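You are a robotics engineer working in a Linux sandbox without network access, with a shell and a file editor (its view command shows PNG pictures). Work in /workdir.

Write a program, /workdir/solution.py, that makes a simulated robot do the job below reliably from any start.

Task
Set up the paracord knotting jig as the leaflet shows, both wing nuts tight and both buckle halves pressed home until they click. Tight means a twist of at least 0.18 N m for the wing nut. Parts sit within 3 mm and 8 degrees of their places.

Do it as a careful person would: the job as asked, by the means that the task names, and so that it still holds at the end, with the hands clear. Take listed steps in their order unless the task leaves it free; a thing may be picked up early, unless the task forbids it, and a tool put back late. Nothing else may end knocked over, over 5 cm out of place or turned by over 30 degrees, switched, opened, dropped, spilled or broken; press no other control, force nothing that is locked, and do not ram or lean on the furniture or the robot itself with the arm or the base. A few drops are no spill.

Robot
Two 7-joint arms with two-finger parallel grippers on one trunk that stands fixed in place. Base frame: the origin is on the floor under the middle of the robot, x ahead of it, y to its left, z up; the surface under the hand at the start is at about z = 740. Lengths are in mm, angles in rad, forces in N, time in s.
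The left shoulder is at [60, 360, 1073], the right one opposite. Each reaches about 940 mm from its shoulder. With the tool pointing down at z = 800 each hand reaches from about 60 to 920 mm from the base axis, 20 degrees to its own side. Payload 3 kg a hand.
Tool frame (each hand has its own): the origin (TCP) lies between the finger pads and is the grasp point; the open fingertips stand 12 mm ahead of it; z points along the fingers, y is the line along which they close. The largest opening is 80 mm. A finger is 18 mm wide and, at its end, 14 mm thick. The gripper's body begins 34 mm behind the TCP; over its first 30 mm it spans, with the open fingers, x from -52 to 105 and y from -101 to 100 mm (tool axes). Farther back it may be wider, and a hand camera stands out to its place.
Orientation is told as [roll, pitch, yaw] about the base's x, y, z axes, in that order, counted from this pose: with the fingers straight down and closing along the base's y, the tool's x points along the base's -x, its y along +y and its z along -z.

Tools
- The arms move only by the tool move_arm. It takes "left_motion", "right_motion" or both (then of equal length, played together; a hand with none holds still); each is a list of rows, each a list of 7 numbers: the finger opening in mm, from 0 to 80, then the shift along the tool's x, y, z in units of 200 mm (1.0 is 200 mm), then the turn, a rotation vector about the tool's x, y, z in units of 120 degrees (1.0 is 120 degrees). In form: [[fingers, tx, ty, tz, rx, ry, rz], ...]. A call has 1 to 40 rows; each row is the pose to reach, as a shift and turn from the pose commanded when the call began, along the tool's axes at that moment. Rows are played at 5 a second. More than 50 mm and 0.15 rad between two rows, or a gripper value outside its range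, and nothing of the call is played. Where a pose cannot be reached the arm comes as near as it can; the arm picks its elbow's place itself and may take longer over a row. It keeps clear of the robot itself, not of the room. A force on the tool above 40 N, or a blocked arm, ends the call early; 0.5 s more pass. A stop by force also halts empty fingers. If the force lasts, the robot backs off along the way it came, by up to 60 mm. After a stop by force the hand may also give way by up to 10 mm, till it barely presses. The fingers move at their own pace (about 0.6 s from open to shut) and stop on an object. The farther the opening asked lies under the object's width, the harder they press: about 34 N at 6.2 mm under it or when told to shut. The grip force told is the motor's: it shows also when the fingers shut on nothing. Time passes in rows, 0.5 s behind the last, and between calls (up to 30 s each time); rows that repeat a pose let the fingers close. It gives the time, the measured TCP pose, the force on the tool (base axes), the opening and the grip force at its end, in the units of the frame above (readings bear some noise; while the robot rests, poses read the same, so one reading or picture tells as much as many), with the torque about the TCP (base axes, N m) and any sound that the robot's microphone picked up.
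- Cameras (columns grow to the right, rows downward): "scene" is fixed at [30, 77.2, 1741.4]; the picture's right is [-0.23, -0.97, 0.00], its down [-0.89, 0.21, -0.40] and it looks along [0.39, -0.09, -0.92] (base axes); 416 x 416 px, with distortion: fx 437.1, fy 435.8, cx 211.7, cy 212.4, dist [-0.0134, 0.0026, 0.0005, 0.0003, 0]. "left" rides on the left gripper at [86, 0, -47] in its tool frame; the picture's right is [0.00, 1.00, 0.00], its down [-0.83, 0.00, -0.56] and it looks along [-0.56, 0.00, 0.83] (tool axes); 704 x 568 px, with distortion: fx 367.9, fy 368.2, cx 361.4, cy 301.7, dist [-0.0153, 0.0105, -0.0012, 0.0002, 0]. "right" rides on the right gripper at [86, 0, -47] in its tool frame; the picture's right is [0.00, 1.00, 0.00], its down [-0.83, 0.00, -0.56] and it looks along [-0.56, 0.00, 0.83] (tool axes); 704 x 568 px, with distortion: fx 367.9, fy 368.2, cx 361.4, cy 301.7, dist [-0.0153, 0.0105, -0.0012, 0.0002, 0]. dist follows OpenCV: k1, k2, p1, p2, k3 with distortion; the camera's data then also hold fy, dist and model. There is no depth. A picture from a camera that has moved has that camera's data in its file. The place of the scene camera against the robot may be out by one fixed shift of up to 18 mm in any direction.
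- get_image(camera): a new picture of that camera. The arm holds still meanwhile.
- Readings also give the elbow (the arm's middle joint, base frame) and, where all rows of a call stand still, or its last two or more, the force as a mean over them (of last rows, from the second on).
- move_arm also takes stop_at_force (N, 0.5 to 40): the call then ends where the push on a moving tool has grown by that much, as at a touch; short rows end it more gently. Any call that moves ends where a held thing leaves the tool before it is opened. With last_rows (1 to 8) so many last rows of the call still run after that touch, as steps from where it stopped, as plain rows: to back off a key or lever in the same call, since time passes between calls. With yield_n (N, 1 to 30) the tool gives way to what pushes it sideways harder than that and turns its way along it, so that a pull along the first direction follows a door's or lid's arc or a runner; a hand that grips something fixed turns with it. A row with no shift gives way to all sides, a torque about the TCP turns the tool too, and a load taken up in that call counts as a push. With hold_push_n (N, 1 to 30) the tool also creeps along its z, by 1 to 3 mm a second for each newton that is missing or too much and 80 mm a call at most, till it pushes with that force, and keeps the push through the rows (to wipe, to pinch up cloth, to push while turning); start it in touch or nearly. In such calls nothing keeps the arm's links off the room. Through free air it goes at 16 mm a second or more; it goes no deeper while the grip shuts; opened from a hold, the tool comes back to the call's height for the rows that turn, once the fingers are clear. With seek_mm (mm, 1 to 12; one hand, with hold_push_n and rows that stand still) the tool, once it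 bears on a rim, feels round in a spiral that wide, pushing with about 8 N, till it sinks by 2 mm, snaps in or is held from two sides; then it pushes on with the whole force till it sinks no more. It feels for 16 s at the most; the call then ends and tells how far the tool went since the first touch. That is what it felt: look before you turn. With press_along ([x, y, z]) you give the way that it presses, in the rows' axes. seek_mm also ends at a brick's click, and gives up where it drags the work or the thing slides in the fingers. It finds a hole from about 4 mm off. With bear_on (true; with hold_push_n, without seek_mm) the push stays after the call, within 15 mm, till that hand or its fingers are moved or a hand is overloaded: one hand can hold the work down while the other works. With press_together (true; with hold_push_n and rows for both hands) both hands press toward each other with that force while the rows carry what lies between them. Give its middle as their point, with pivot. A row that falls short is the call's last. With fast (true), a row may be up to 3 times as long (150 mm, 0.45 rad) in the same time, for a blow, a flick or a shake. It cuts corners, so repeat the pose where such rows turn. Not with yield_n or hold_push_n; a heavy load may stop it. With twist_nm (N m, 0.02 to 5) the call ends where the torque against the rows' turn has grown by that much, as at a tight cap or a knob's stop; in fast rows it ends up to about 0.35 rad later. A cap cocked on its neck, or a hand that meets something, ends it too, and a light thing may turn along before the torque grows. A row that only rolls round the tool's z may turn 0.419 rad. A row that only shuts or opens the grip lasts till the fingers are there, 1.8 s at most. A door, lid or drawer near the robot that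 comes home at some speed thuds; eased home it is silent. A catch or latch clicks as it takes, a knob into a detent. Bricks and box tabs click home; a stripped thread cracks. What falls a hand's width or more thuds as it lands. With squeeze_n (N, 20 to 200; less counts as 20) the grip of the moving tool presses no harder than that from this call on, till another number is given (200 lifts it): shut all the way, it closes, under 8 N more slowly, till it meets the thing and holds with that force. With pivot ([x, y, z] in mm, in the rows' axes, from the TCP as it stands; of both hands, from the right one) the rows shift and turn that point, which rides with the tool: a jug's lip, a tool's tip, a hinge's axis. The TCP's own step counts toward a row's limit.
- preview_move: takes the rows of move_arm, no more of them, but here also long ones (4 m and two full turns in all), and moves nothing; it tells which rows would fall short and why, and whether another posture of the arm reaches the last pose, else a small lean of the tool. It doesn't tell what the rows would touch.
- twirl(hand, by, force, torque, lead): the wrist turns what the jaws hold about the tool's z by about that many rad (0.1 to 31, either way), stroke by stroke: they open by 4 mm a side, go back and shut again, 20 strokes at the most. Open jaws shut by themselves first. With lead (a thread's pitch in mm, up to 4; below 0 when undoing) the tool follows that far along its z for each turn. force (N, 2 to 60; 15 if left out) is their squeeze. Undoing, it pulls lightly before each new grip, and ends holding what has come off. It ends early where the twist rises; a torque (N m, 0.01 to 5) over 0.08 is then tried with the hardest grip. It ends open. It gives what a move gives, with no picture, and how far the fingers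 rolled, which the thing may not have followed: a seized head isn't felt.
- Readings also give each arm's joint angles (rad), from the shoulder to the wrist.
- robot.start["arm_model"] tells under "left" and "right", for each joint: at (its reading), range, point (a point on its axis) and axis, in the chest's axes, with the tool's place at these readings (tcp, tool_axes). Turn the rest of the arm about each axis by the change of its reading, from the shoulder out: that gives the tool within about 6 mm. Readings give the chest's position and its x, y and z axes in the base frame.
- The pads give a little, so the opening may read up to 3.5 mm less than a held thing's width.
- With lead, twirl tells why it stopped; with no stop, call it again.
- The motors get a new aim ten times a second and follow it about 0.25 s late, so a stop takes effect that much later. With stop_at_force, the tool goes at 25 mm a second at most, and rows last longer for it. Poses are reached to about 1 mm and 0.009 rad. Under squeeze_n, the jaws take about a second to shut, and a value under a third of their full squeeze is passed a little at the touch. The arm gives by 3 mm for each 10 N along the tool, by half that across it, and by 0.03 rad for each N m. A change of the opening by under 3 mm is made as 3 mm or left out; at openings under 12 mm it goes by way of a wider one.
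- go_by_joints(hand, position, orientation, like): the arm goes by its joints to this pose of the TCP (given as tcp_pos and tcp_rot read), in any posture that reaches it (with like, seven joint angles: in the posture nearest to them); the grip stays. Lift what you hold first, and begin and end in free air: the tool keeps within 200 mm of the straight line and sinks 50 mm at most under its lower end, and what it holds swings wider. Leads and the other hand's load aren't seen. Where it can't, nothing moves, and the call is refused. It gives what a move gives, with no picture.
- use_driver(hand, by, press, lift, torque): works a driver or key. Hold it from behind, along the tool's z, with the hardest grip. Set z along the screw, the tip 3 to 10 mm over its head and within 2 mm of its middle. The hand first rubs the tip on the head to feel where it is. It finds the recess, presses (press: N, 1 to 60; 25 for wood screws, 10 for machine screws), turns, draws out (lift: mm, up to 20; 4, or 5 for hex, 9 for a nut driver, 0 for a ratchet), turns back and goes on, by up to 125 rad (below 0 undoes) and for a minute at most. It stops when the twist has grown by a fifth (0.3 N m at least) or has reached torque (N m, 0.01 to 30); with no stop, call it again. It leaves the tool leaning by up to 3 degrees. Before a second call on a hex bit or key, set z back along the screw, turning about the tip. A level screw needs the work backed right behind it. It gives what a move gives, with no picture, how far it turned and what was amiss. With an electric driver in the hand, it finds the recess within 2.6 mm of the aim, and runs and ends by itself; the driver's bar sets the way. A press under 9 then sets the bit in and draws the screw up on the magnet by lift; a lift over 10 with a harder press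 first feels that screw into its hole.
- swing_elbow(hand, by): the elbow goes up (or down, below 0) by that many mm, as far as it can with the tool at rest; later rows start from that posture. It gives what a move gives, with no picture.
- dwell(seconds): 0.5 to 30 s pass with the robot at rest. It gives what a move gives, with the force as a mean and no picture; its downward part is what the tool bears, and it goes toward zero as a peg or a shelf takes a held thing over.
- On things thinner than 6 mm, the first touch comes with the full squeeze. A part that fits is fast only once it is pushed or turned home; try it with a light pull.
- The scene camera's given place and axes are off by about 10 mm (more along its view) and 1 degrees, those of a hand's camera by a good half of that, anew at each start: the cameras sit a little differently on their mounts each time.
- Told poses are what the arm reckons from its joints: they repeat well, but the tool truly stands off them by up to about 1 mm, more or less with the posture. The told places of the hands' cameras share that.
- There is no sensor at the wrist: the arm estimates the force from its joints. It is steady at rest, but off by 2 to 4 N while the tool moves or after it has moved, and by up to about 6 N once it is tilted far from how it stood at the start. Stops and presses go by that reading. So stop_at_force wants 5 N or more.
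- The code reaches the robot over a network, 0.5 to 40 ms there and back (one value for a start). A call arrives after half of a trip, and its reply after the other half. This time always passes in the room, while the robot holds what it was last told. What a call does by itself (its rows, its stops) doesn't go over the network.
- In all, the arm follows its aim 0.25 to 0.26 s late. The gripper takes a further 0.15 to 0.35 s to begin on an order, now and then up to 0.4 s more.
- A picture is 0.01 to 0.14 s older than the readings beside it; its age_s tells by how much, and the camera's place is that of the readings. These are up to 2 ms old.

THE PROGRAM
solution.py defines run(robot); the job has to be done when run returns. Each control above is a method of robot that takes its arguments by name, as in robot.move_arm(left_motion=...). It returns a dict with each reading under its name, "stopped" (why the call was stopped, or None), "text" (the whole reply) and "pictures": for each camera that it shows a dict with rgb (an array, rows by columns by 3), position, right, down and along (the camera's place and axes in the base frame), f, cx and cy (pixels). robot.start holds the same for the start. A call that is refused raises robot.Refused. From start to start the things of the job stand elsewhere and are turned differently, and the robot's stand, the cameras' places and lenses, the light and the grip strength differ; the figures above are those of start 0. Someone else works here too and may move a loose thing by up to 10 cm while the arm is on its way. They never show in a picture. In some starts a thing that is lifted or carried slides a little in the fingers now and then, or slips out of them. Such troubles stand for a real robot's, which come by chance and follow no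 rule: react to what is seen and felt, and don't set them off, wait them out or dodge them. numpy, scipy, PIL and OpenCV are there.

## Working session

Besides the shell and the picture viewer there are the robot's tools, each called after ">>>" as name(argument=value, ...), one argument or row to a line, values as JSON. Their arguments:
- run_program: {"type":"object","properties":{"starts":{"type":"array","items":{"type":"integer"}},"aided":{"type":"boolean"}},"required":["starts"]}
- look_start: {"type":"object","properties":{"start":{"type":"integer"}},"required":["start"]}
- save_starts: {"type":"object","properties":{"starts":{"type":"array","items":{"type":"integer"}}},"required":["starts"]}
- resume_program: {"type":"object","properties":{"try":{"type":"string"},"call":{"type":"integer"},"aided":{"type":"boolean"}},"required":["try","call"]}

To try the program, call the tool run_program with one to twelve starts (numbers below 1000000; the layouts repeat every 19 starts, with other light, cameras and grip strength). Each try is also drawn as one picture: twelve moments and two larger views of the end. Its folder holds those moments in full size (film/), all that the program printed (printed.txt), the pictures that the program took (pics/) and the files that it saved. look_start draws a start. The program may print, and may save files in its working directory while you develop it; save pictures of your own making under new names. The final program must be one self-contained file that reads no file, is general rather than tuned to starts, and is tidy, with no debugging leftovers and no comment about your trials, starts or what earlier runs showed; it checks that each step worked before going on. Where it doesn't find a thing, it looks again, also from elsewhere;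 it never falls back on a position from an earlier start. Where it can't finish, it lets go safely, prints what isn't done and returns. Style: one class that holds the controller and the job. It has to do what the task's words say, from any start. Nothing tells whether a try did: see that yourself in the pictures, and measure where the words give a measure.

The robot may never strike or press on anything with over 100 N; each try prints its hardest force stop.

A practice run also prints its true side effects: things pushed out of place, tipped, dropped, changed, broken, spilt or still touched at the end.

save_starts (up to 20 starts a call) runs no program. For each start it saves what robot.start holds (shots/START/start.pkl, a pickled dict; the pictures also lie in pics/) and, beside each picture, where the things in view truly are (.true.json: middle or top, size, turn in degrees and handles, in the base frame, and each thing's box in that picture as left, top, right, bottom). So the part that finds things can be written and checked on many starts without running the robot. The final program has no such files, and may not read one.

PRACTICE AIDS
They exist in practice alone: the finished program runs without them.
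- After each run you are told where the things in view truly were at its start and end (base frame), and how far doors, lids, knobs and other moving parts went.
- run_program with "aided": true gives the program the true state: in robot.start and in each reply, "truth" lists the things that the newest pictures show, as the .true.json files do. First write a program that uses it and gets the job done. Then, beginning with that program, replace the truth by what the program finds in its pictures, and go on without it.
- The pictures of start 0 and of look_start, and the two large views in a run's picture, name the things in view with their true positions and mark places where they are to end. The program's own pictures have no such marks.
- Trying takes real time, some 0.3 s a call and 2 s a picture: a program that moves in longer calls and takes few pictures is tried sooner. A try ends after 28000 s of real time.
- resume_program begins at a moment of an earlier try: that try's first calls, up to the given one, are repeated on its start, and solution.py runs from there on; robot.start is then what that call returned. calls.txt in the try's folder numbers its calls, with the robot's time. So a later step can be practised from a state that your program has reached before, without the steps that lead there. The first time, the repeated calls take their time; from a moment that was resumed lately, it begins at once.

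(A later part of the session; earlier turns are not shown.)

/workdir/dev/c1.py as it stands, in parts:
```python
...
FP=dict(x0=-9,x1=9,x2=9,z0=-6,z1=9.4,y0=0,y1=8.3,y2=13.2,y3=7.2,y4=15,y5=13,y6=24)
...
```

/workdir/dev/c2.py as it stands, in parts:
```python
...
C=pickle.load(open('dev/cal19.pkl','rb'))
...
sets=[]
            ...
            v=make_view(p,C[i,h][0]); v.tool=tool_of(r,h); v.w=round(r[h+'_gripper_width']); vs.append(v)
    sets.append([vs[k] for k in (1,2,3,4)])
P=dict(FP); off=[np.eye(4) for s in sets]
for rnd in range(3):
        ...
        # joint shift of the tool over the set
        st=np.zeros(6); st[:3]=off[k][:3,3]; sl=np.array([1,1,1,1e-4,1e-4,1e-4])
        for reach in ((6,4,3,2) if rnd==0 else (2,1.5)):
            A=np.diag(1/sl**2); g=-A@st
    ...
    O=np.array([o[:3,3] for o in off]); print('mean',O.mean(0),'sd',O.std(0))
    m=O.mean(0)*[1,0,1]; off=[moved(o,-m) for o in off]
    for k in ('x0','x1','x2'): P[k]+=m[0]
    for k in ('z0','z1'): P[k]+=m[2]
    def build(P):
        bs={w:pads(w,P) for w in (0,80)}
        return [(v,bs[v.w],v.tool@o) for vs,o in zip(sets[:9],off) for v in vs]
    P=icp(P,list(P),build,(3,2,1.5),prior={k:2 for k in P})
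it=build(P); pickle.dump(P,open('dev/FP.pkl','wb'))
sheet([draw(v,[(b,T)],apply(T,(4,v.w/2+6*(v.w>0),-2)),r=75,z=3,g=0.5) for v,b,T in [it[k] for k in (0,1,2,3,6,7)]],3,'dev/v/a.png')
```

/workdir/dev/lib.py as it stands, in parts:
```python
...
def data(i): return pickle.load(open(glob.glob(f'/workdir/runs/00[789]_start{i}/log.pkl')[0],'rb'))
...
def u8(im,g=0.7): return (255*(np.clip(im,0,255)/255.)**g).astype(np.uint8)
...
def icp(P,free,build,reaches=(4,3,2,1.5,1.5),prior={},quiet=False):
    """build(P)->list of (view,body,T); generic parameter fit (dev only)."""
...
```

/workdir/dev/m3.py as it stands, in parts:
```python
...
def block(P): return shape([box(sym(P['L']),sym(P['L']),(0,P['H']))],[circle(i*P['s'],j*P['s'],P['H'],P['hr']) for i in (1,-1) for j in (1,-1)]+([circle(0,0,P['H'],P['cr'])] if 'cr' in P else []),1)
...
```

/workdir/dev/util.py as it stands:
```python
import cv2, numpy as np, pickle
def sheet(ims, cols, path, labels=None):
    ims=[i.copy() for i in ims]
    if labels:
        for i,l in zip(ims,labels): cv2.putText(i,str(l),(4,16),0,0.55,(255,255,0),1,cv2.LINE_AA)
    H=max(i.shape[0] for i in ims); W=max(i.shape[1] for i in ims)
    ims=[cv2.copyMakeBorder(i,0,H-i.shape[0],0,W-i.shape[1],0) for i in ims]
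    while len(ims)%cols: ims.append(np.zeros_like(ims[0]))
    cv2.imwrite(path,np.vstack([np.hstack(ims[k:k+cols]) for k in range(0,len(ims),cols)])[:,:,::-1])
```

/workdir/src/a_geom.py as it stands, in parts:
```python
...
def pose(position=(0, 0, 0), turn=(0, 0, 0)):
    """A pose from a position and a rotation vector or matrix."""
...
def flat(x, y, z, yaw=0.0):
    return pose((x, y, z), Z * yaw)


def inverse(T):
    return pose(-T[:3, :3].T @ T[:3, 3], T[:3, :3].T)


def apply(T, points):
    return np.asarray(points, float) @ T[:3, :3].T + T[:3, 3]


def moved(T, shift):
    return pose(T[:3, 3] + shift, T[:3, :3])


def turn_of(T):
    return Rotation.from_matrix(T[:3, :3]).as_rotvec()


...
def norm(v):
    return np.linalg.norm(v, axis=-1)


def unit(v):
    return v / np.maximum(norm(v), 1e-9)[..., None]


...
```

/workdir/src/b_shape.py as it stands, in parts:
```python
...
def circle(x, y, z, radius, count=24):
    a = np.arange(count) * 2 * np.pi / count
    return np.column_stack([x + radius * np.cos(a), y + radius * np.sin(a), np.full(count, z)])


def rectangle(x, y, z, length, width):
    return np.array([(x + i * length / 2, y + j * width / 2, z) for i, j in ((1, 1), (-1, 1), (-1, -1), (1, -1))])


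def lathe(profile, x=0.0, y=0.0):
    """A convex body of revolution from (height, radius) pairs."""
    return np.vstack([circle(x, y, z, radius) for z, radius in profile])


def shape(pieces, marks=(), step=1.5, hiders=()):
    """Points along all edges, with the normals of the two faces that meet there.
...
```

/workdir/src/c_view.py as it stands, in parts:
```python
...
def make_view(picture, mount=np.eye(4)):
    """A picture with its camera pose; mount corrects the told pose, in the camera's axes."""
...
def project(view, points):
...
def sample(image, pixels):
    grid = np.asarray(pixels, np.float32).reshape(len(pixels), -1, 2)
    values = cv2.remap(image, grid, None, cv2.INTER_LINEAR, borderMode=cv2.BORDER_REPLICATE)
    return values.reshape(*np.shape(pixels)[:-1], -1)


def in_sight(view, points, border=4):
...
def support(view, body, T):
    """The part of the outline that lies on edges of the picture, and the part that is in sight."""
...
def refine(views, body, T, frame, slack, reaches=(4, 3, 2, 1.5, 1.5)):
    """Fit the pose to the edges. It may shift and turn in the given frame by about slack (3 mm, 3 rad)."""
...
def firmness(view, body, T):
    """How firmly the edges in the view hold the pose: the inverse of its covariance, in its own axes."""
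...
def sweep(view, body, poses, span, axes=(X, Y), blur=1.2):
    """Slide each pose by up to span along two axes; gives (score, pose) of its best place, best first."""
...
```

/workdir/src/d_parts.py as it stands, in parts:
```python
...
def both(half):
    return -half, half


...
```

```bash
cd /workdir
cat >> dev/lib.py <<'E'
NOM=pose((86,0,-47),np.array([[0,1,0],[-0.8268,0,-0.5624],[-0.5624,0,0.8268]]).T); NOM=pose(NOM[:3,3],turn_of(NOM))
def shots_of(D,h):
    """views with rigid tool poses (old datasets had unsettled readings)"""
    E=[e for e in D if e[1]==h]; vs=[make_view(e[3]) for e in E]
    off=np.mean([(v.told@inverse(NOM))[:3,3]-e[2][h+'_tcp_pos'] for v,e in zip(vs,E)],0)
    for v,e in zip(vs,E):
        v.told=moved(v.told,-off); v.camera=v.told; v.tool=v.told@inverse(NOM); v.w=e[2][h+'_gripper_width']; v.tag=e[0]
        v.truth=(e[4]['things'] if isinstance(e[4],dict) else e[4]) if len(e)>4 else None
    return vs
def truth_of(D):
    out=[]
    for e in D:
        for t in (e[4]['things'] if isinstance(e[4],dict) else e[4]):
            if not any(o['name']==t['name'] and norm(np.array(o['centre'])-t['centre'])<3 for o in out): out.append(t)
    return out
E
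python - <<'E'
s=open('/workdir/dev/c2.py').read()
a=s.index("    vs=[]\n"); b=s.index("    sets.append")
s=s[:a]+"    vs=[v for v in shots_of(data(i),h) if v.tag=='cal']\n    for v in vs: v.camera=v.told@C[i,h][0]; v.w=80 if v.w>40 else 0\n"+s[b:]
s=s.replace("sl=np.array([1,1,1,1e-4,1e-4,1e-4])","sl=np.array([2,2,2,1e-4,1e-4,1e-4])").replace("(6,4,3,2) if rnd==0","(9,7,6,4,3,2) if rnd==0").replace("P=icp(P,list(P)","P=icp(P,[k for k in P if k!='y0']")
open('/workdir/dev/c2.py','w').write(s)
E
python dev/c2.py
```

```text
mean [ 0.98  0.13 -0.67] sd [0.14 0.21 0.31]
rms 0.421 trust 0.27 x0=-8.75±0.04 x1=10.59±0.02 x2=10.59±0.04 z0=-6.95±0.02 z1=8.82±0.03 y1=8.06±0.01 y2=12.87±0.01 y3=6.86±0.02 y4=14.04±0.04 y5=14.78±0.07 y6=23.14±0.06
mean [ 0.06  0.13 -0.01] sd [0.15 0.22 0.31]
rms 0.362 trust 0.31 x0=-8.79±0.04 x1=10.69±0.02 x2=10.90±0.04 z0=-7.07±0.01 z1=9.03±0.02 y1=8.05±0.01 y2=12.86±0.01 y3=6.75±0.01 y4=14.03±0.04 y5=14.82±0.07 y6=22.59±0.06
mean [0.03 0.13 0.  ] sd [0.17 0.22 0.31]
rms 0.356 trust 0.31 x0=-8.76±0.04 x1=10.72±0.02 x2=10.93±0.04 z0=-7.08±0.01 z1=9.09±0.02 y1=8.05±0.01 y2=12.85±0.01 y3=6.75±0.01 y4=14.06±0.04 y5=14.80±0.07 y6=22.46±0.05
```

View /workdir/dev/v/a.png

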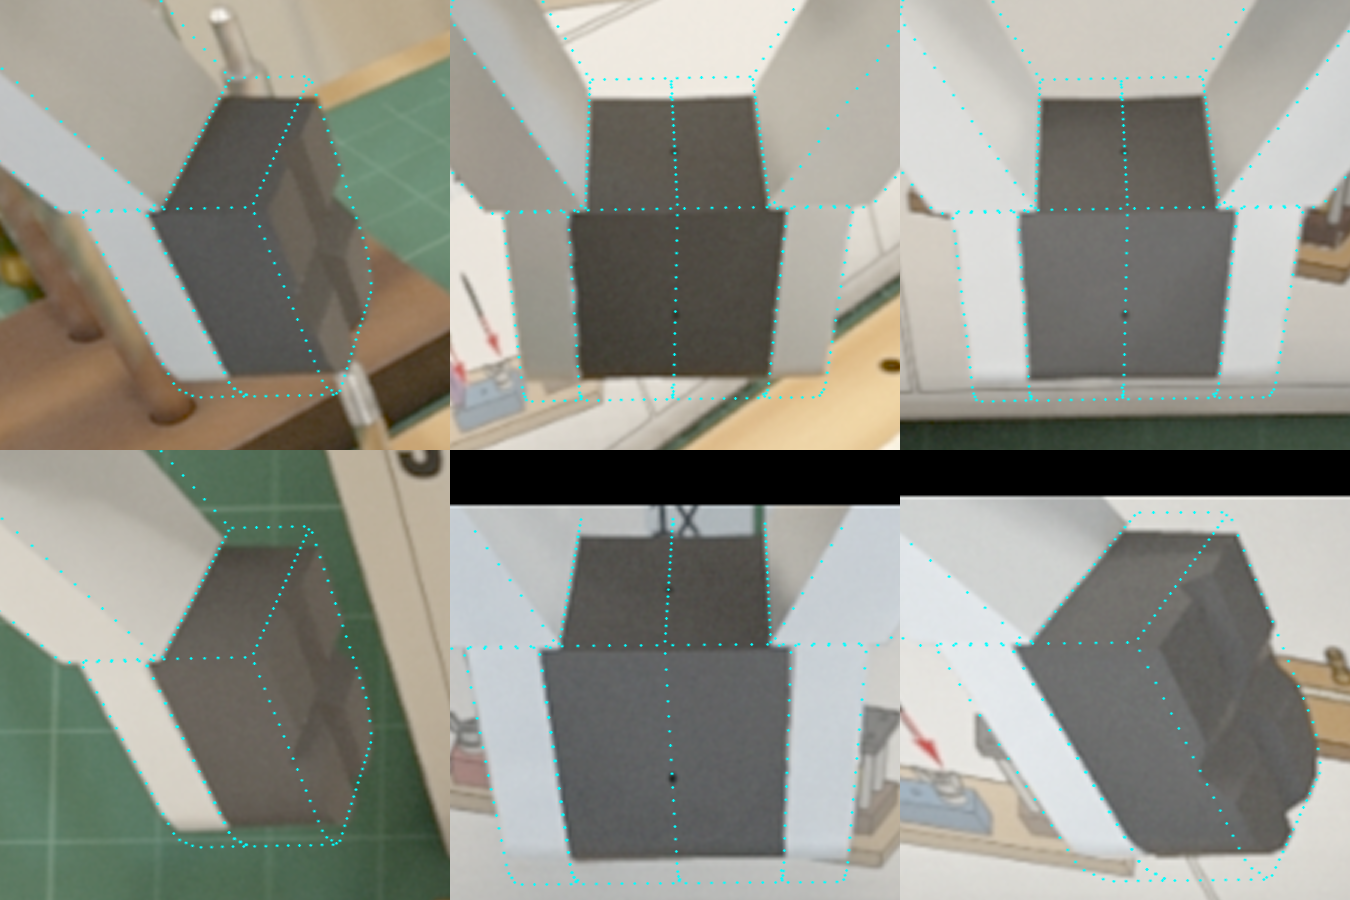

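```bash
cd /workdir && python - <<'E'
s=open('/workdir/dev/c2.py').read()
s=s.replace("sets.append([vs[k] for k in (1,2,3,4)])","sets.append([vs[k] for k in (0,1,4)])").replace("P=dict(FP);","P=dict(FP,z1=8.8,y1=9,y2=14,y3=7.7,y4=15.3,y5=15.8,y6=23.7,x0=-8.9,x1=8.9,x2=9.1);").replace("for k in P if k!='y0'","for k in P if k!='x1'")
s=s.replace("    for k in ('x0','x1','x2'): P[k]+=m[0]\n    for k in ('z0','z1'): P[k]+=m[2]\n","").replace("off=[moved(o,-m) for o in off]","m=0").replace("(0,1,2,3,6,7)","(0,1,3,6,9,12)").replace("v.w=80 if v.w>40 else 0","v.w=80")
open('/workdir/dev/c2.py','w').write(s)
E
python dev/c2.py
```

```text
mean [ 0.13  0.14 -0.32] sd [0.13 0.19 0.37]
rms 0.325 trust 0.45 x0=-7.88±0.05 x2=8.90±0.05 z0=-5.82±0.02 z1=8.53±0.01 y0=-0.47±0.02 y1=9.11±0.01 y2=14.02±0.01 y3=7.91±0.03 y4=15.31±0.06 y5=15.15±0.07 y6=23.13±0.05
mean [ 0.14  0.14 -0.32] sd [0.14 0.19 0.36]
rms 0.321 trust 0.45 x0=-7.86±0.05 x2=8.91±0.06 z0=-5.82±0.02 z1=8.53±0.01 y0=-0.47±0.02 y1=9.11±0.01 y2=14.02±0.01 y3=7.91±0.03 y4=15.32±0.06 y5=15.15±0.07 y6=23.10±0.05
mean [ 0.14  0.14 -0.32] sd [0.14 0.19 0.36]
rms 0.32 trust 0.46 x0=-7.85±0.05 x2=8.92±0.06 z0=-5.83±0.02 z1=8.53±0.01 y0=-0.48±0.02 y1=9.12±0.01 y2=14.02±0.01 y3=7.90±0.03 y4=15.31±0.06 y5=15.15±0.07 y6=23.09±0.05
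```

View /workdir/dev/v/a.png

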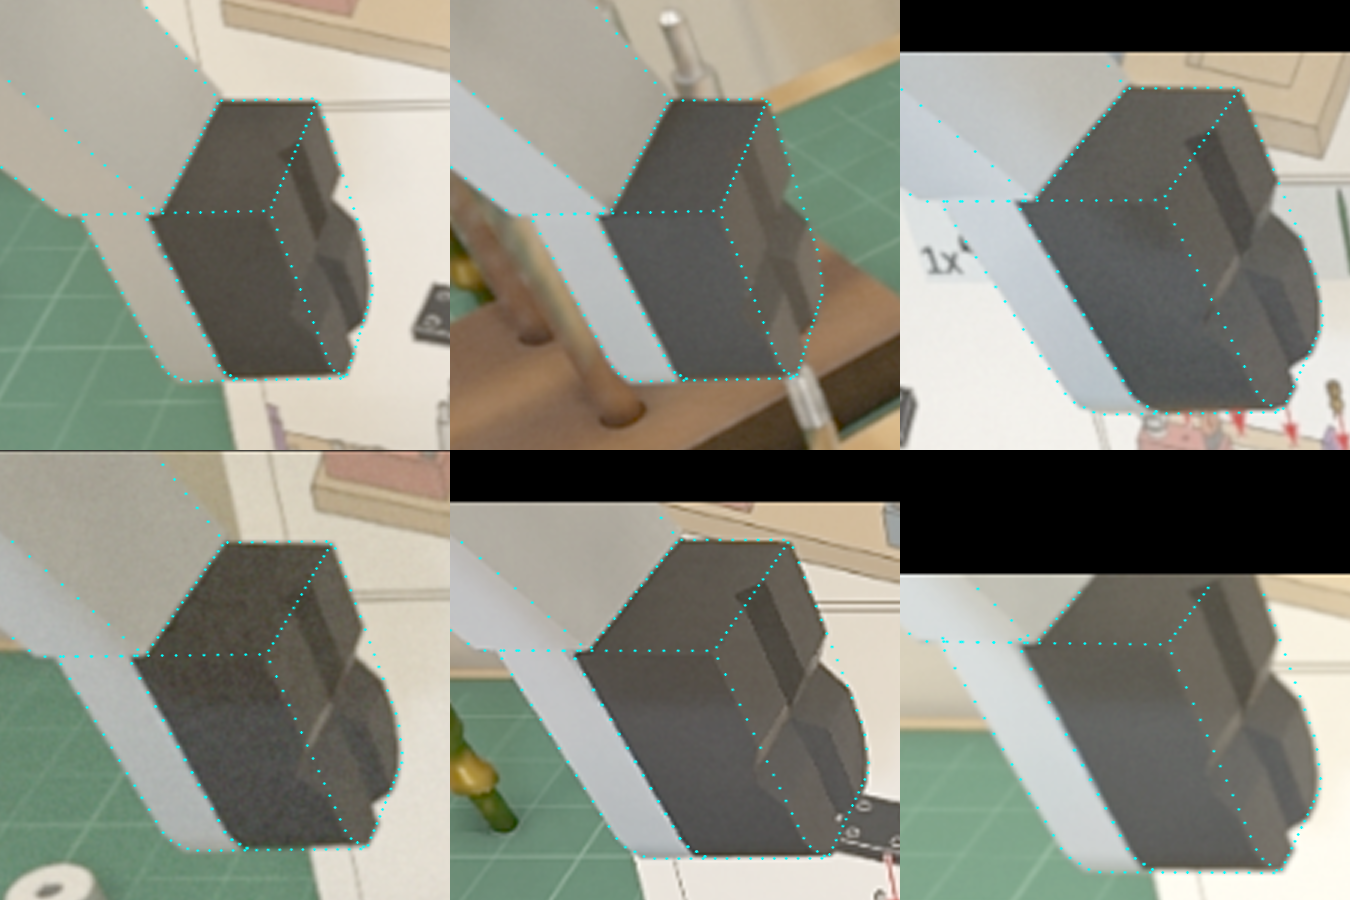

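```bash
cd /workdir && cat > src/e_hand.py <<'E'
# ---------------------------------------------------------------- the hand and its camera

def fingers(opening):
    """The finger ends as their own camera sees them, in the tool frame."""
    side = [(-7.7, -6.15), (9.0, -6.15), (9.0, 8.2), (7.0, 10.8), (-5.7, 10.8), (-7.7, 8.2)]
    pieces, arms = [], []
    for sign in (1, -1):
        y = lambda *offsets: [sign * (opening / 2 + offset) for offset in offsets]
        pieces += [np.array([(x, at, z) for x, z in side for at in ys]) for ys in (y(-0.45, 9.1), y(9.1, 14.0))]
        pieces.append(np.vstack([box((-7.7, 9), y(7.9, 15.3), [-6.16]), box(both(10.5), y(15.2, 23.1), [-20.3])]))
    return shape(pieces, step=1.0)


def finger_cover(opening):
    """What the fingers hide from a camera, with a little margin."""
    ys = [sign * (opening / 2 + np.array([-0.7, 15.0, 18.0, 36.0])) for sign in (1, -1)]
    return shape([np.vstack([box(both(9.8), y[:2], (-6.5, 11.5)), box(both(12), y[2:], [-36])]) for y in ys], step=50)


def twist_map(T, frame):
    """Turns a small motion, told in the frame's axes, into the same motion in T's axes."""
    D = inverse(T) @ frame
    R = D[:3, :3]
    return np.block([[R, np.cross(D[:3, 3], R.T).T], [np.zeros((3, 3)), R]])


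def calibrate(views, board):
    """The camera's true seat on its mount and the board's pose, from views of the board and the open fingers."""
    pads, first = fingers(views[0].opening), views[0]
    bare = [Record(**{**vars(view), "blockers": []}) for view in views]
    right, down, along = first.told[:3, :3].T
    tries = [moved(first.tool, along * depth) for depth in np.arange(-18, 18.1, 1.5)]
    seat = refine(bare[:1], pads, sweep(first, pads, tries, 13, (right, down))[0][1], first.tool, [3] * 3 + [0.01] * 3)
    mount = inverse(first.told) @ first.tool @ inverse(seat) @ first.told
    state, start = np.r_[mount[:3, 3], turn_of(mount), np.zeros(4)], board
    spread = np.array([9, 9, 9, 0.015, 0.015, 0.015, 9, 9, 2, 0.1])
    wobble = np.diag(np.array([0.3] * 3 + [0.001] * 3) ** 2)
    for round_, reaches in enumerate([(7, 5, 4, 3, 2), (4, 3, 2, 1.5), (2, 1.5, 1.5)]):
        normal = np.diag(spread ** -2.0)
        pull = -normal @ state
        for view, clear in zip(views, bare):
            view.camera = clear.camera = view.told @ mount
            guess = board if round_ else sweep(view, BOARD, [board], 8, blur=2.0)[0][1]
            for seen, body, T, begin in ((view, BOARD, board, guess), (clear, pads, view.tool, view.tool)):
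                fit = refine([seen], body, begin, T, [3] * 3 + [0.02] * 3, reaches)
                trust = firmness(seen, body, fit) / 4
                trust = np.linalg.solve(np.eye(6) + trust @ wobble * (1.0 if body is BOARD else 0.5), trust)
                gap = np.r_[(inverse(T) @ fit)[:3, 3], turn_of(inverse(T) @ fit)]
                rates = np.hstack([-twist_map(T, view.camera), np.eye(6)[:, [0, 1, 2, 5]] * (body is BOARD)])
                normal += rates.T @ trust @ rates
                pull += rates.T @ trust @ gap
        state = state + np.linalg.solve(normal, pull)
        mount, board = pose(state[:3], state[3:6]), start @ flat(*state[6:])
    for view in views:
        view.camera = view.told @ mount
    return mount, board


E
sed -i 's/pieces, arms = \[\], \[\]/pieces = []/' src/e_hand.py
cat > dev/c3.py <<'E'
exec(open('dev/lib.py').read())
out={}; rng=np.random.default_rng(0)
for i in range(19):
    D=data(i); t=[t for t in truth_of(D) if 'board' in t['name']][0]
    for h in ('left','right'):
        B=flat(*t['centre'][:2],760,np.radians(t['yaw'])); vs=[v for v in shots_of(D,h) if v.tag=='cal' and v.w>40]
        for v in vs: v.opening=80; v.blockers=[(finger_cover(80),v.tool)]
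        t0=time.time(); M,B1=calibrate(vs,B@flat(*rng.normal(0,2,2),0,rng.normal(0,.005))); out[i,h]=(M,B1); d=inverse(B)@B1
        res=[(inverse(B1)@refine([v],BOARD,B1,B1,[2,2,2,0,0,.02]))[:3,3] for v in vs]
        print(i,h,'mount',M[:3,3],turn_of(M)*1e3,'board',d[:3,3],'sup',np.array([support(v,BOARD,B1)[0] for v in vs]),round(support(Record(**{**vars(vs[0]),'blockers':[]}),fingers(80),vs[0].tool)[0],2),'res',np.abs(res).max(0),round(time.time()-t0,1))
pickle.dump(out,open('dev/cal19.pkl','wb'))
E
python dev/c3.py
```

```text
0 left mount [1.76 3.44 8.24] [-6.79 -4.2   8.43] board [-0.56  0.3   0.25] sup [0.75 0.82 0.8 ] 0.66 res [0.16 0.24 0.09] 1.5
0 right mount [-5.08 -3.29 -4.16] [ 0.63  6.59 -1.26] board [ 3.87 -1.3   4.43] sup [0.06 0.21 0.6 ] 0.25 res [1.02 1.8  1.23] 1.7
1 left mount [ 3.15  1.48 -5.38] [ 5.76 15.11 11.96] board [-0.63 -0.01 -0.09] sup [0.74 0.8  0.8 ] 0.56 res [0.29 0.19 0.16] 2.1
1 right mount [-4.65 -1.87  5.66] [1.26 2.5  5.37] board [-0.11 -0.01  0.31] sup [0.77 0.8  0.85] 0.62 res [0.31 0.24 0.35] 1.9
2 left mount [-1.43 -0.18  2.27] [0.09 9.43 4.15] board [-0.28  0.09 -0.01] sup [0.75 0.77 0.8 ] 0.64 res [0.03 0.25 0.18] 2.0
2 right mount [-4.07  7.34  8.1 ] [-1.9  -4.7   4.96] board [0.27 0.56 0.42] sup [0.82 0.82 0.87] 0.62 res [0.16 0.21 0.18] 1.9
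3 left mount [ 8.8  -0.75 -9.39] [11.35  1.61  8.07] board [-0.18 -0.02  0.93] sup [0.74 0.74 0.81] 0.59 res [0.17 0.23 0.06] 2.1
3 right mount [ 3.01 -1.51 -8.15] [12.24 -0.67  9.79] board [ 0.85  0.33 -0.48] sup [0.8  0.86 0.9 ] 0.62 res [0.25 0.08 0.13] 2.0
4 left mount [-7.21 -2.53  9.62] [-0.56 -7.32 -6.39] board [0.73 0.24 0.19] sup [0.72 0.66 0.76] 0.61 res [0.26 0.18 0.27] 1.4
4 right mount [ 2.4   2.58 -3.99] [2.74 0.4  5.1 ] board [-0.03  0.03 -0.19] sup [0.8  0.82 0.89] 0.61 res [0.19 0.18 0.34] 1.4
5 left mount [-5.04 -2.21  3.76] [ 5.11  2.35 -1.24] board [-0.35  0.08  0.21] sup [0.77 0.86 0.88] 0.67 res [0.26 0.06 0.05] 1.9
5 right mount [ 1.83 -2.45 -1.19] [-25.7  -28.08  10.73] board [-1.21 -2.14  5.97] sup [0.19 0.18 0.23] 0.23 res [1.9  3.11 5.21] 1.9
6 left mount [-1.67 -5.17  6.45] [ 5.96 -3.61 -6.71] board [ 0.09 -0.02  0.3 ] sup [0.71 0.75 0.8 ] 0.57 res [0.19 0.19 0.01] 2.1
6 right mount [-0.21 -9.03 -2.43] [ -8.06  -7.67 -11.8 ] board [-0.58 -5.14  0.96] sup [0.4  0.36 0.58] 0.14 res [1.91 0.78 0.82] 2.0
7 left mount [1.24 3.51 6.89] [-3.41 12.45 -2.97] board [-0.39 -0.13  0.07] sup [0.73 0.81 0.86] 0.64 res [0.3  0.29 0.26] 1.6
7 right mount [ 1.94  4.46 -9.14] [-2.82 -3.85 -6.55] board [ 0.04 -0.06 -0.32] sup [0.79 0.84 0.85] 0.54 res [0.29 0.38 0.39] 1.5
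8 left mount [-1.2  -3.21 -1.29] [-2.1   7.73  5.04] board [ 2.35 -1.03  3.11] sup [0.2  0.24 0.61] 0.25 res [0.8  1.2  0.55] 1.7
8 right mount [  1.2    4.51 -11.5 ] [-2.72  1.82 -0.57] board [-0.09 -0.21 -0.05] sup [0.78 0.83 0.9 ] 0.54 res [0.08 0.29 0.16] 1.7
9 left mount [-1.85 -1.86  7.47] [ 4.56 -5.75  1.77] board [-0.14  0.01 -0.16] sup [0.77 0.85 0.87] 0.64 res [0.1  0.08 0.1 ] 1.7
9 right mount [-3.21 -4.2  -2.89] [-14.55   0.49   1.6 ] board [ 1.46 -3.18  1.88] sup [0.1  0.46 0.56] 0.2 res [2.29 1.05 1.81] 1.8
10 left mount [ 1.66 -0.54 -2.88] [-9.61  5.15  5.21] board [-0.05 -0.34 -0.3 ] sup [0.71 0.72 0.87] 0.66 res [0.14 0.19 0.44] 1.9
10 right mount [-8.51 -1.62 -3.31] [ 5.42  3.61 -7.52] board [ 3.47 -1.14  3.95] sup [0.13 0.25 0.64] 0.27 res [0.67 1.32 1.25] 1.8
11 left mount [ 2.31 -2.97 -6.27] [-0.65 -2.95 -0.68] board [-0.6   0.02  0.34] sup [0.7  0.75 0.76] 0.57 res [0.1  0.21 0.38] 1.9
11 right mount [ 0.35  4.34 12.42] [ 8.11 -4.96  9.11] board [-0.31  0.56  0.22] sup [0.81 0.85 0.89] 0.62 res [0.21 0.18 0.19] 1.7
12 left mount [  3.6    6.51 -14.19] [-8.48 -5.33  6.27] board [-0.48 -0.47  0.01] sup [0.76 0.81 0.84] 0.54 res [0.14 0.19 0.18] 1.9
12 right mount [-0.28  6.95 -4.16] [ 1.06 -3.96  9.35] board [-0.3  -0.28  0.01] sup [0.77 0.78 0.84] 0.49 res [0.15 0.07 0.39] 1.9
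13 left mount [-2.97 -3.91 -8.4 ] [ 0.75 -3.07  2.27] board [-0.22  0.12  0.11] sup [0.74 0.81 0.84] 0.61 res [0.19 0.01 0.2 ] 1.9
13 right mount [-2.99 -4.36 -8.3 ] [-16.67  -3.76   8.91] board [ 5.93 -4.56 15.54] sup [0.18 0.36 0.36] 0.16 res [4.43 2.73 5.13] 1.9
14 left mount [ -0.9    7.86 -14.1 ] [-1.74 -7.76  0.9 ] board [ 0.29 -0.24  0.08] sup [0.78 0.84 0.81] 0.52 res [0.38 0.26 0.14] 1.9
14 right mount [-0.54 -0.43 -3.85] [ 5.87 -4.84 -7.69] board [-0.33 -0.93  0.68] sup [0.76 0.73 0.78] 0.59 res [0.11 0.32 0.07] 1.9
15 left mount [  4.7  -10.6   -3.09] [ -5.45   1.06 -14.67] board [4.98 2.28 4.06] sup [0.3  0.2  0.21] 0.26 res [3.04 1.62 4.84] 1.7
15 right mount [-3.78  3.66  9.73] [-1.15  7.02 -3.21] board [ 0.15  0.19 -0.48] sup [0.77 0.83 0.88] 0.62 res [0.27 0.09 0.08] 1.3
16 left mount [ 0.67 -0.88 -3.85] [-5.94  0.24 -8.13] board [-0.77 -0.03 -0.26] sup [0.76 0.76 0.83] 0.59 res [0.17 0.16 0.2 ] 1.4
16 right mount [  3.25  -5.38 -13.71] [ 4.18 -3.7  -5.61] board [-0.28 -0.11 -0.46] sup [0.78 0.81 0.78] 0.56 res [0.14 0.18 0.13] 1.3
17 left mount [0.44 7.78 4.78] [ 3.32 -7.94 -6.5 ] board [-0.06  0.09  0.08] sup [0.79 0.83 0.87] 0.62 res [0.21 0.12 0.1 ] 1.3
17 right mount [-10.71  -6.5   -4.56] [-10.45  -8.7    1.03] board [ 4.75 -0.94  4.56] sup [0.07 0.29 0.64] 0.23 res [0.92 2.85 1.41] 1.3
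18 left mount [-2.33 -2.12 -4.4 ] [ 4.8  12.37  5.34] board [-0.9   0.58 -0.05] sup [0.78 0.84 0.84] 0.68 res [0.18 0.25 0.21] 1.4
18 right mount [ 0.68  0.51 -7.36] [  3.45  12.26 -13.83] board [-0.36 -0.43 -0.61] sup [0.8  0.83 0.9 ] 0.62 res [0.19 0.22 0.31] 1.4
```

```bash
cd /workdir && python - <<'E'
s=open('/workdir/src/e_hand.py').read()
s=s.replace('''    tries = [moved(first.tool, along * depth) for depth in np.arange(-18, 18.1, 1.5)]
    seat = refine(bare[:1], pads, sweep(first, pads, tries, 13, (right, down))[0][1], first.tool, [3] * 3 + [0.01] * 3)
''','''    sight = unit(first.tool[:3, 3] - first.told[:3, 3])
    tries = [moved(first.tool, sight * depth) for depth in np.arange(-24, 24.1, 1.2)]
    seats = [refine(bare[:1], pads, T, T, [3] * 3 + [0.01] * 3, (5, 4, 3, 2, 1.5))
             for _, T in sweep(bare[0], pads, tries, 18, (right, down), 2.0)[:8]]
    seat = max(seats, key=lambda T: support(bare[0], pads, T)[0])
''').replace("right, down, along = first.told[:3, :3].T","right, down, _ = first.told[:3, :3].T")
open('/workdir/src/e_hand.py','w').write(s)
E
python dev/c3.py | awk '{print}' | cut -c1-175 | sed 's/mount.*board/ /'
```

```text
0 left   [-0.56  0.3   0.25] sup [0.75 0.82 0.8 ] 0.66 res [0.16 0.24 0.09] 1.7
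0 right   [0.08 0.15 0.35] sup [0.72 0.77 0.75] 0.58 res [0.64 0.21 0.17] 1.6
1 left   [-0.63 -0.01 -0.09] sup [0.74 0.8  0.8 ] 0.56 res [0.29 0.19 0.16] 1.6
1 right   [-0.11 -0.01  0.31] sup [0.77 0.8  0.85] 0.62 res [0.31 0.24 0.35] 1.7
2 left   [-0.28  0.09 -0.01] sup [0.75 0.77 0.8 ] 0.64 res [0.03 0.25 0.18] 1.6
2 right   [0.27 0.56 0.42] sup [0.82 0.82 0.87] 0.62 res [0.16 0.21 0.18] 1.6
3 left   [-0.18 -0.02  0.93] sup [0.74 0.74 0.81] 0.59 res [0.17 0.23 0.06] 1.7
3 right   [ 0.86  0.34 -0.48] sup [0.8  0.86 0.9 ] 0.62 res [0.25 0.08 0.13] 1.7
4 left   [0.73 0.24 0.19] sup [0.72 0.66 0.76] 0.61 res [0.26 0.18 0.27] 1.6
4 right   [-0.02  0.03 -0.19] sup [0.8  0.82 0.89] 0.61 res [0.19 0.18 0.34] 1.7
5 left   [-0.35  0.08  0.21] sup [0.77 0.86 0.88] 0.67 res [0.26 0.06 0.05] 1.6
5 right   [-0.26 -0.15 -0.28] sup [0.79 0.83 0.87] 0.62 res [0.12 0.18 0.24] 1.7
6 left   [ 0.09 -0.02  0.3 ] sup [0.71 0.75 0.8 ] 0.57 res [0.19 0.19 0.02] 1.7
6 right   [-0.16 -0.17 -0.17] sup [0.68 0.71 0.76] 0.56 res [0.12 0.35 0.1 ] 1.6
7 left   [-0.39 -0.13  0.07] sup [0.73 0.81 0.86] 0.65 res [0.3  0.29 0.26] 1.7
7 right   [ 0.04 -0.07 -0.32] sup [0.79 0.85 0.85] 0.54 res [0.29 0.38 0.39] 1.9
8 left   [-0.34  0.08  0.38] sup [0.7  0.77 0.75] 0.62 res [0.44 0.16 0.09] 1.7
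8 right   [-0.09 -0.21 -0.05] sup [0.78 0.83 0.9 ] 0.54 res [0.08 0.29 0.16] 1.8
9 left   [-0.14  0.01 -0.16] sup [0.77 0.84 0.87] 0.64 res [0.1  0.08 0.1 ] 1.7
9 right   [-0.07  0.16  0.54] sup [0.81 0.8  0.87] 0.57 res [0.13 0.34 0.33] 1.8
10 left   [-0.05 -0.34 -0.3 ] sup [0.71 0.72 0.87] 0.66 res [0.14 0.19 0.44] 1.7
10 right   [0.46 0.23 1.01] sup [0.71 0.64 0.77] 0.57 res [0.15 0.29 0.54] 1.6
11 left   [-0.61  0.02  0.34] sup [0.7  0.75 0.76] 0.57 res [0.1  0.21 0.38] 1.6
11 right   [-0.31  0.56  0.22] sup [0.81 0.85 0.89] 0.62 res [0.21 0.18 0.19] 1.6
12 left   [-0.48 -0.47  0.01] sup [0.76 0.81 0.84] 0.54 res [0.14 0.19 0.18] 1.7
12 right   [-0.3  -0.28  0.01] sup [0.77 0.78 0.84] 0.49 res [0.15 0.07 0.39] 1.6
13 left   [-0.22  0.11  0.11] sup [0.74 0.81 0.84] 0.61 res [0.19 0.01 0.2 ] 1.7
13 right   [-0.68  0.32  0.21] sup [0.78 0.81 0.83] 0.59 res [0.09 0.17 0.28] 1.7
14 left   [ 0.29 -0.24  0.08] sup [0.78 0.84 0.81] 0.52 res [0.38 0.26 0.14] 1.7
14 right   [-0.33 -0.93  0.68] sup [0.76 0.73 0.78] 0.59 res [0.11 0.32 0.07] 1.6
15 left   [ 0.5  -0.09 -0.05] sup [0.77 0.82 0.85] 0.61 res [0.25 0.15 0.2 ] 1.7
15 right   [ 0.15  0.19 -0.48] sup [0.77 0.83 0.88] 0.62 res [0.27 0.09 0.08] 1.9
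16 left   [-0.77 -0.04 -0.26] sup [0.76 0.76 0.83] 0.59 res [0.17 0.16 0.2 ] 1.7
16 right   [-0.28 -0.11 -0.46] sup [0.78 0.81 0.78] 0.56 res [0.14 0.18 0.12] 1.7
17 left   [-0.06  0.09  0.08] sup [0.79 0.83 0.87] 0.62 res [0.21 0.12 0.1 ] 1.7
17 right   [-0.09 -0.05 -0.38] sup [0.78 0.74 0.86] 0.59 res [0.09 0.37 0.48] 1.8
18 left   [-0.9   0.58 -0.05] sup [0.78 0.84 0.84] 0.68 res [0.18 0.25 0.21] 1.7
18 right   [-0.36 -0.43 -0.61] sup [0.8  0.83 0.9 ] 0.62 res [0.19 0.22 0.31] 1.6
```

```bash
cd /workdir && cat >> dev/lib.py <<'E'
def loaded(i):
    C=pickle.load(open('/workdir/dev/cal19.pkl','rb')); D=data(i); out=[]
    for h in ('left','right'):
        for v in shots_of(D,h):
            v.camera=v.told@C[i,h][0]; v.hand=h; v.opening=v.w; v.blockers=[(finger_cover(v.w),v.tool)]; v.board=C[i,h][1]; out.append(v)
    return out,truth_of(D)
E
cat > dev/c4.py <<'E'
exec(open('dev/lib.py').read())
feat={'s0':shape([lathe([(0,2.9),(43,2.9)],-175,-22)]),'s1':shape([lathe([(0,2.9),(43,2.9)],73,-22)]),'d1':shape([lathe([(0,2.9),(11,2.9)],43,-22)]),'h0':shape([],[circle(-160,38,0,4.2)],hiders=[box((-1,1),(-1,1),(-9,-8))]),'h3':shape([],[circle(5,38,0,4.2)],hiders=[box((-1,1),(-1,1),(-9,-8))]),'f':shape([],[circle(60,38,0,3.4)],hiders=[box((-1,1),(-1,1),(-9,-8))]),'p':shape([],[rectangle(150,0,0,57.2,57.2)],hiders=[box((-1,1),(-1,1),(-9,-8))])}
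R=[]
for i in range(19):
    vs,tr=loaded(i); vs=[v for v in vs if v.tag=='cal']; row=[]
    for v in vs:
        v.camera=v.board@inverse(refine([v],BOARD,v.board,v.board,[1,1,1,.003,.003,.003],(2,1.5)))@v.camera; v.camera=inverse(v.board)@v.camera; v.blockers=[(v.blockers[0][0],inverse(v.board)@v.tool)]
    for k,b in feat.items():
        T=refine(vs,b,np.eye(4),np.eye(4),[3,3,0,0,0,0],(5,3,2,1.5)); row+=list(T[:2,3])
    R.append(row); print(i,np.round(row,1))
print(np.mean(R,0),np.std(R,0))
E
python dev/c4.py
```

```text
0 [ 0.1  0.  -0.  -0.  -0.1 -0.1  0.1 -0.1  0.  -0.1 -0.  -0.1 -0.1 -0. ]
1 [ 0.1  0.1 -0.   0.  -0.  -0.1  0.1 -0.1  0.  -0.1 -0.  -0.1 -0.1 -0.1]
2 [ 0.1  0.  -0.   0.  -0.  -0.1  0.1 -0.1  0.  -0.1 -0.  -0.1 -0.1 -0. ]
3 [ 0.1  0.1 -0.   0.  -0.1 -0.1  0.1 -0.1 -0.  -0.1 -0.  -0.1 -0.1 -0.1]
4 [ 0.1  0.1 -0.   0.  -0.1 -0.1  0.1 -0.1 -0.  -0.1 -0.  -0.1 -0.  -0. ]
5 [ 0.1  0.  -0.  -0.  -0.1 -0.1  0.  -0.1 -0.  -0.1 -0.  -0.1 -0.  -0. ]
6 [ 0.2  0.  -0.   0.  -0.1 -0.1  0.2 -0.1  0.  -0.1 -0.  -0.1 -0.2 -0.2]
7 [ 0.1  0.1 -0.  -0.  -0.1 -0.   0.1 -0.1  0.  -0.1 -0.  -0.1 -0.1 -0.1]
8 [ 0.1  0.  -0.  -0.  -0.1 -0.1  0.1 -0.1  0.  -0.1  0.  -0.1 -0.1 -0. ]
9 [ 0.1  0.  -0.  -0.  -0.1 -0.1  0.  -0.1 -0.  -0.   0.  -0.1 -0.  -0.1]
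10 [ 0.1  0.   0.   0.  -0.  -0.1  0.1 -0.1  0.1 -0.1  0.  -0.1 -0.1 -0.1]
11 [ 0.2  0.1 -0.  -0.  -0.1 -0.1  0.2 -0.1 -0.  -0.1 -0.1 -0.1 -0.  -0.1]
12 [ 0.1  0.  -0.   0.  -0.1 -0.1  0.1 -0.1  0.  -0.1 -0.  -0.1 -0.1 -0.1]
13 [ 0.   0.  -0.  -0.  -0.1 -0.1  0.1 -0.1 -0.  -0.1 -0.  -0.1 -0.1 -0.1]
14 [ 0.   0.1  0.   0.  -0.1  0.2  0.1  0.1 -0.   0.1 -0.   0.1 -0.1  0.1]
15 [ 0.   0.1  0.   0.1 -0.   0.2  0.1  0.1 -0.   0.1  0.   0.1 -0.1  0.1]
16 [ 0.1  0.1 -0.  -0.  -0.1 -0.2  0.  -0.1  0.  -0.1 -0.  -0.1 -0.1 -0.1]
17 [ 0.   0.1 -0.  -0.  -0.1 -0.1  0.1 -0.1 -0.  -0.1 -0.  -0.1 -0.  -0.1]
18 [ 0.1  0.  -0.  -0.  -0.1 -0.1  0.  -0.1 -0.  -0.1  0.  -0.1 -0.  -0.1]
[ 0.09  0.05 -0.02  0.   -0.07 -0.07  0.09 -0.08  0.   -0.05 -0.02 -0.06 -0.07 -0.05] [0.04 0.03 0.01 0.03 0.02 0.09 0.05 0.06 0.02 0.06 0.02 0.07 0.05 0.06]
```

```bash
cd /workdir && cat > dev/c5.py <<'E'
exec(open('dev/lib.py').read())
from collections import defaultdict
tops={'red end block':(26,(-14,10)),'blue end block':(26,(-14,10)),'rod block':(36,(0,19)),'rod spacer':(10,(0,0)),'nylon collar':(9,(7,0)),'core ball':(27,(0,0)),'cord peg':(40,(0,0)),'jig board':(20,(-60,-20))}
S=defaultdict(list)
for i in range(19):
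    vs,tr=loaded(i)
    for h in ('left','right'):
      for v in vs:
        if v.hand!=h or v.tag!='survey': continue
        im=v.image; g=(im[...,1]>1.25*im[...,0])&(im[...,1]>1.05*im[...,2]); mat=np.median(im[g],0); S['mat'].append(mat)
        for t in tr:
            if t['name'] in tops and t['tilt']==0:
                z,xy=tops[t['name']]; p=apply(flat(*t['centre'][:2],t['foot_top_z'][0],np.radians(t['yaw'])),[(*xy,z)])
                if in_sight(v,p)[0]:
                    c=sample(im,project(v,p))[0]; S[t['name']].append(c); S[t['name']+'/mat'].append(c/mat)
for k,c in sorted(S.items()):
    c=np.log(np.array(c)+1e-3); f=np.column_stack([c.mean(1),c[:,0]-c[:,1],c[:,2]-c[:,1]])
    print(k.ljust(22),len(c),*[np.percentile(f[:,j],[3,50,97]) for j in range(3)])
E
python dev/c5.py; python -c "
exec(open('dev/lib.py').read())
ims=[]
for i in (3,7,11,12,14,17):
    vs,tr=loaded(i); s=[v for v in vs if v.tag=='survey']; ims.append(u8(s[(i%2)*3+1].image,1)[::-1,::-1])
sheet(ims,3,'dev/v/a.png')"
```

```text
blue end block         60 [4.21 4.49 4.8 ] [-0.56 -0.41 -0.28] [0.28 0.36 0.47]
blue end block/mat     60 [0.16 0.43 0.61] [-0.05  0.1   0.2 ] [0.64 0.7  0.79]
cord peg               152 [3.35 4.14 5.39] [0.   0.37 0.49] [-2.18 -1.61 -0.25]
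cord peg/mat           152 [-0.62  0.02  1.21] [0.5  0.88 1.01] [-1.8  -1.26  0.13]
core ball              42 [4.61 4.81 5.23] [0.08 0.2  0.28] [-1.59 -1.24 -0.78]
core ball/mat          42 [0.51 0.77 0.97] [0.52 0.71 0.8 ] [-1.2  -0.92 -0.43]
jig board              54 [4.57 4.84 5.09] [0.21 0.33 0.4 ] [-0.74 -0.61 -0.51]
jig board/mat          54 [0.68 0.79 0.93] [0.75 0.84 0.9 ] [-0.31 -0.27 -0.21]
mat                    114 [3.78 4.03 4.38] [-0.58 -0.51 -0.42] [-0.46 -0.35 -0.27]
nylon collar           96 [4.92 5.29 5.52] [-0.01  0.05  0.11] [-0.21 -0.1  -0.02]
nylon collar/mat       96 [0.99 1.23 1.44] [0.47 0.56 0.62] [0.17 0.24 0.29]
red end block          64 [3.9  4.31 4.76] [0.84 1.12 1.3 ] [-0.39 -0.24 -0.14]
red end block/mat      64 [-0.07  0.3   0.53] [1.33 1.62 1.8 ] [0.02 0.09 0.18]
rod block              52 [3.48 4.21 4.6 ] [0.34 0.4  0.51] [-0.68 -0.46 -0.32]
rod block/mat          52 [-0.41  0.21  0.44] [0.82 0.91 1.04] [-0.28 -0.09 -0.  ]
rod spacer             57 [3.1  3.8  4.21] [-0.03  0.07  0.15] [-0.24 -0.12 -0.03]
rod spacer/mat         57 [-0.82 -0.28 -0.01] [0.52 0.57 0.63] [0.18 0.22 0.27]
```

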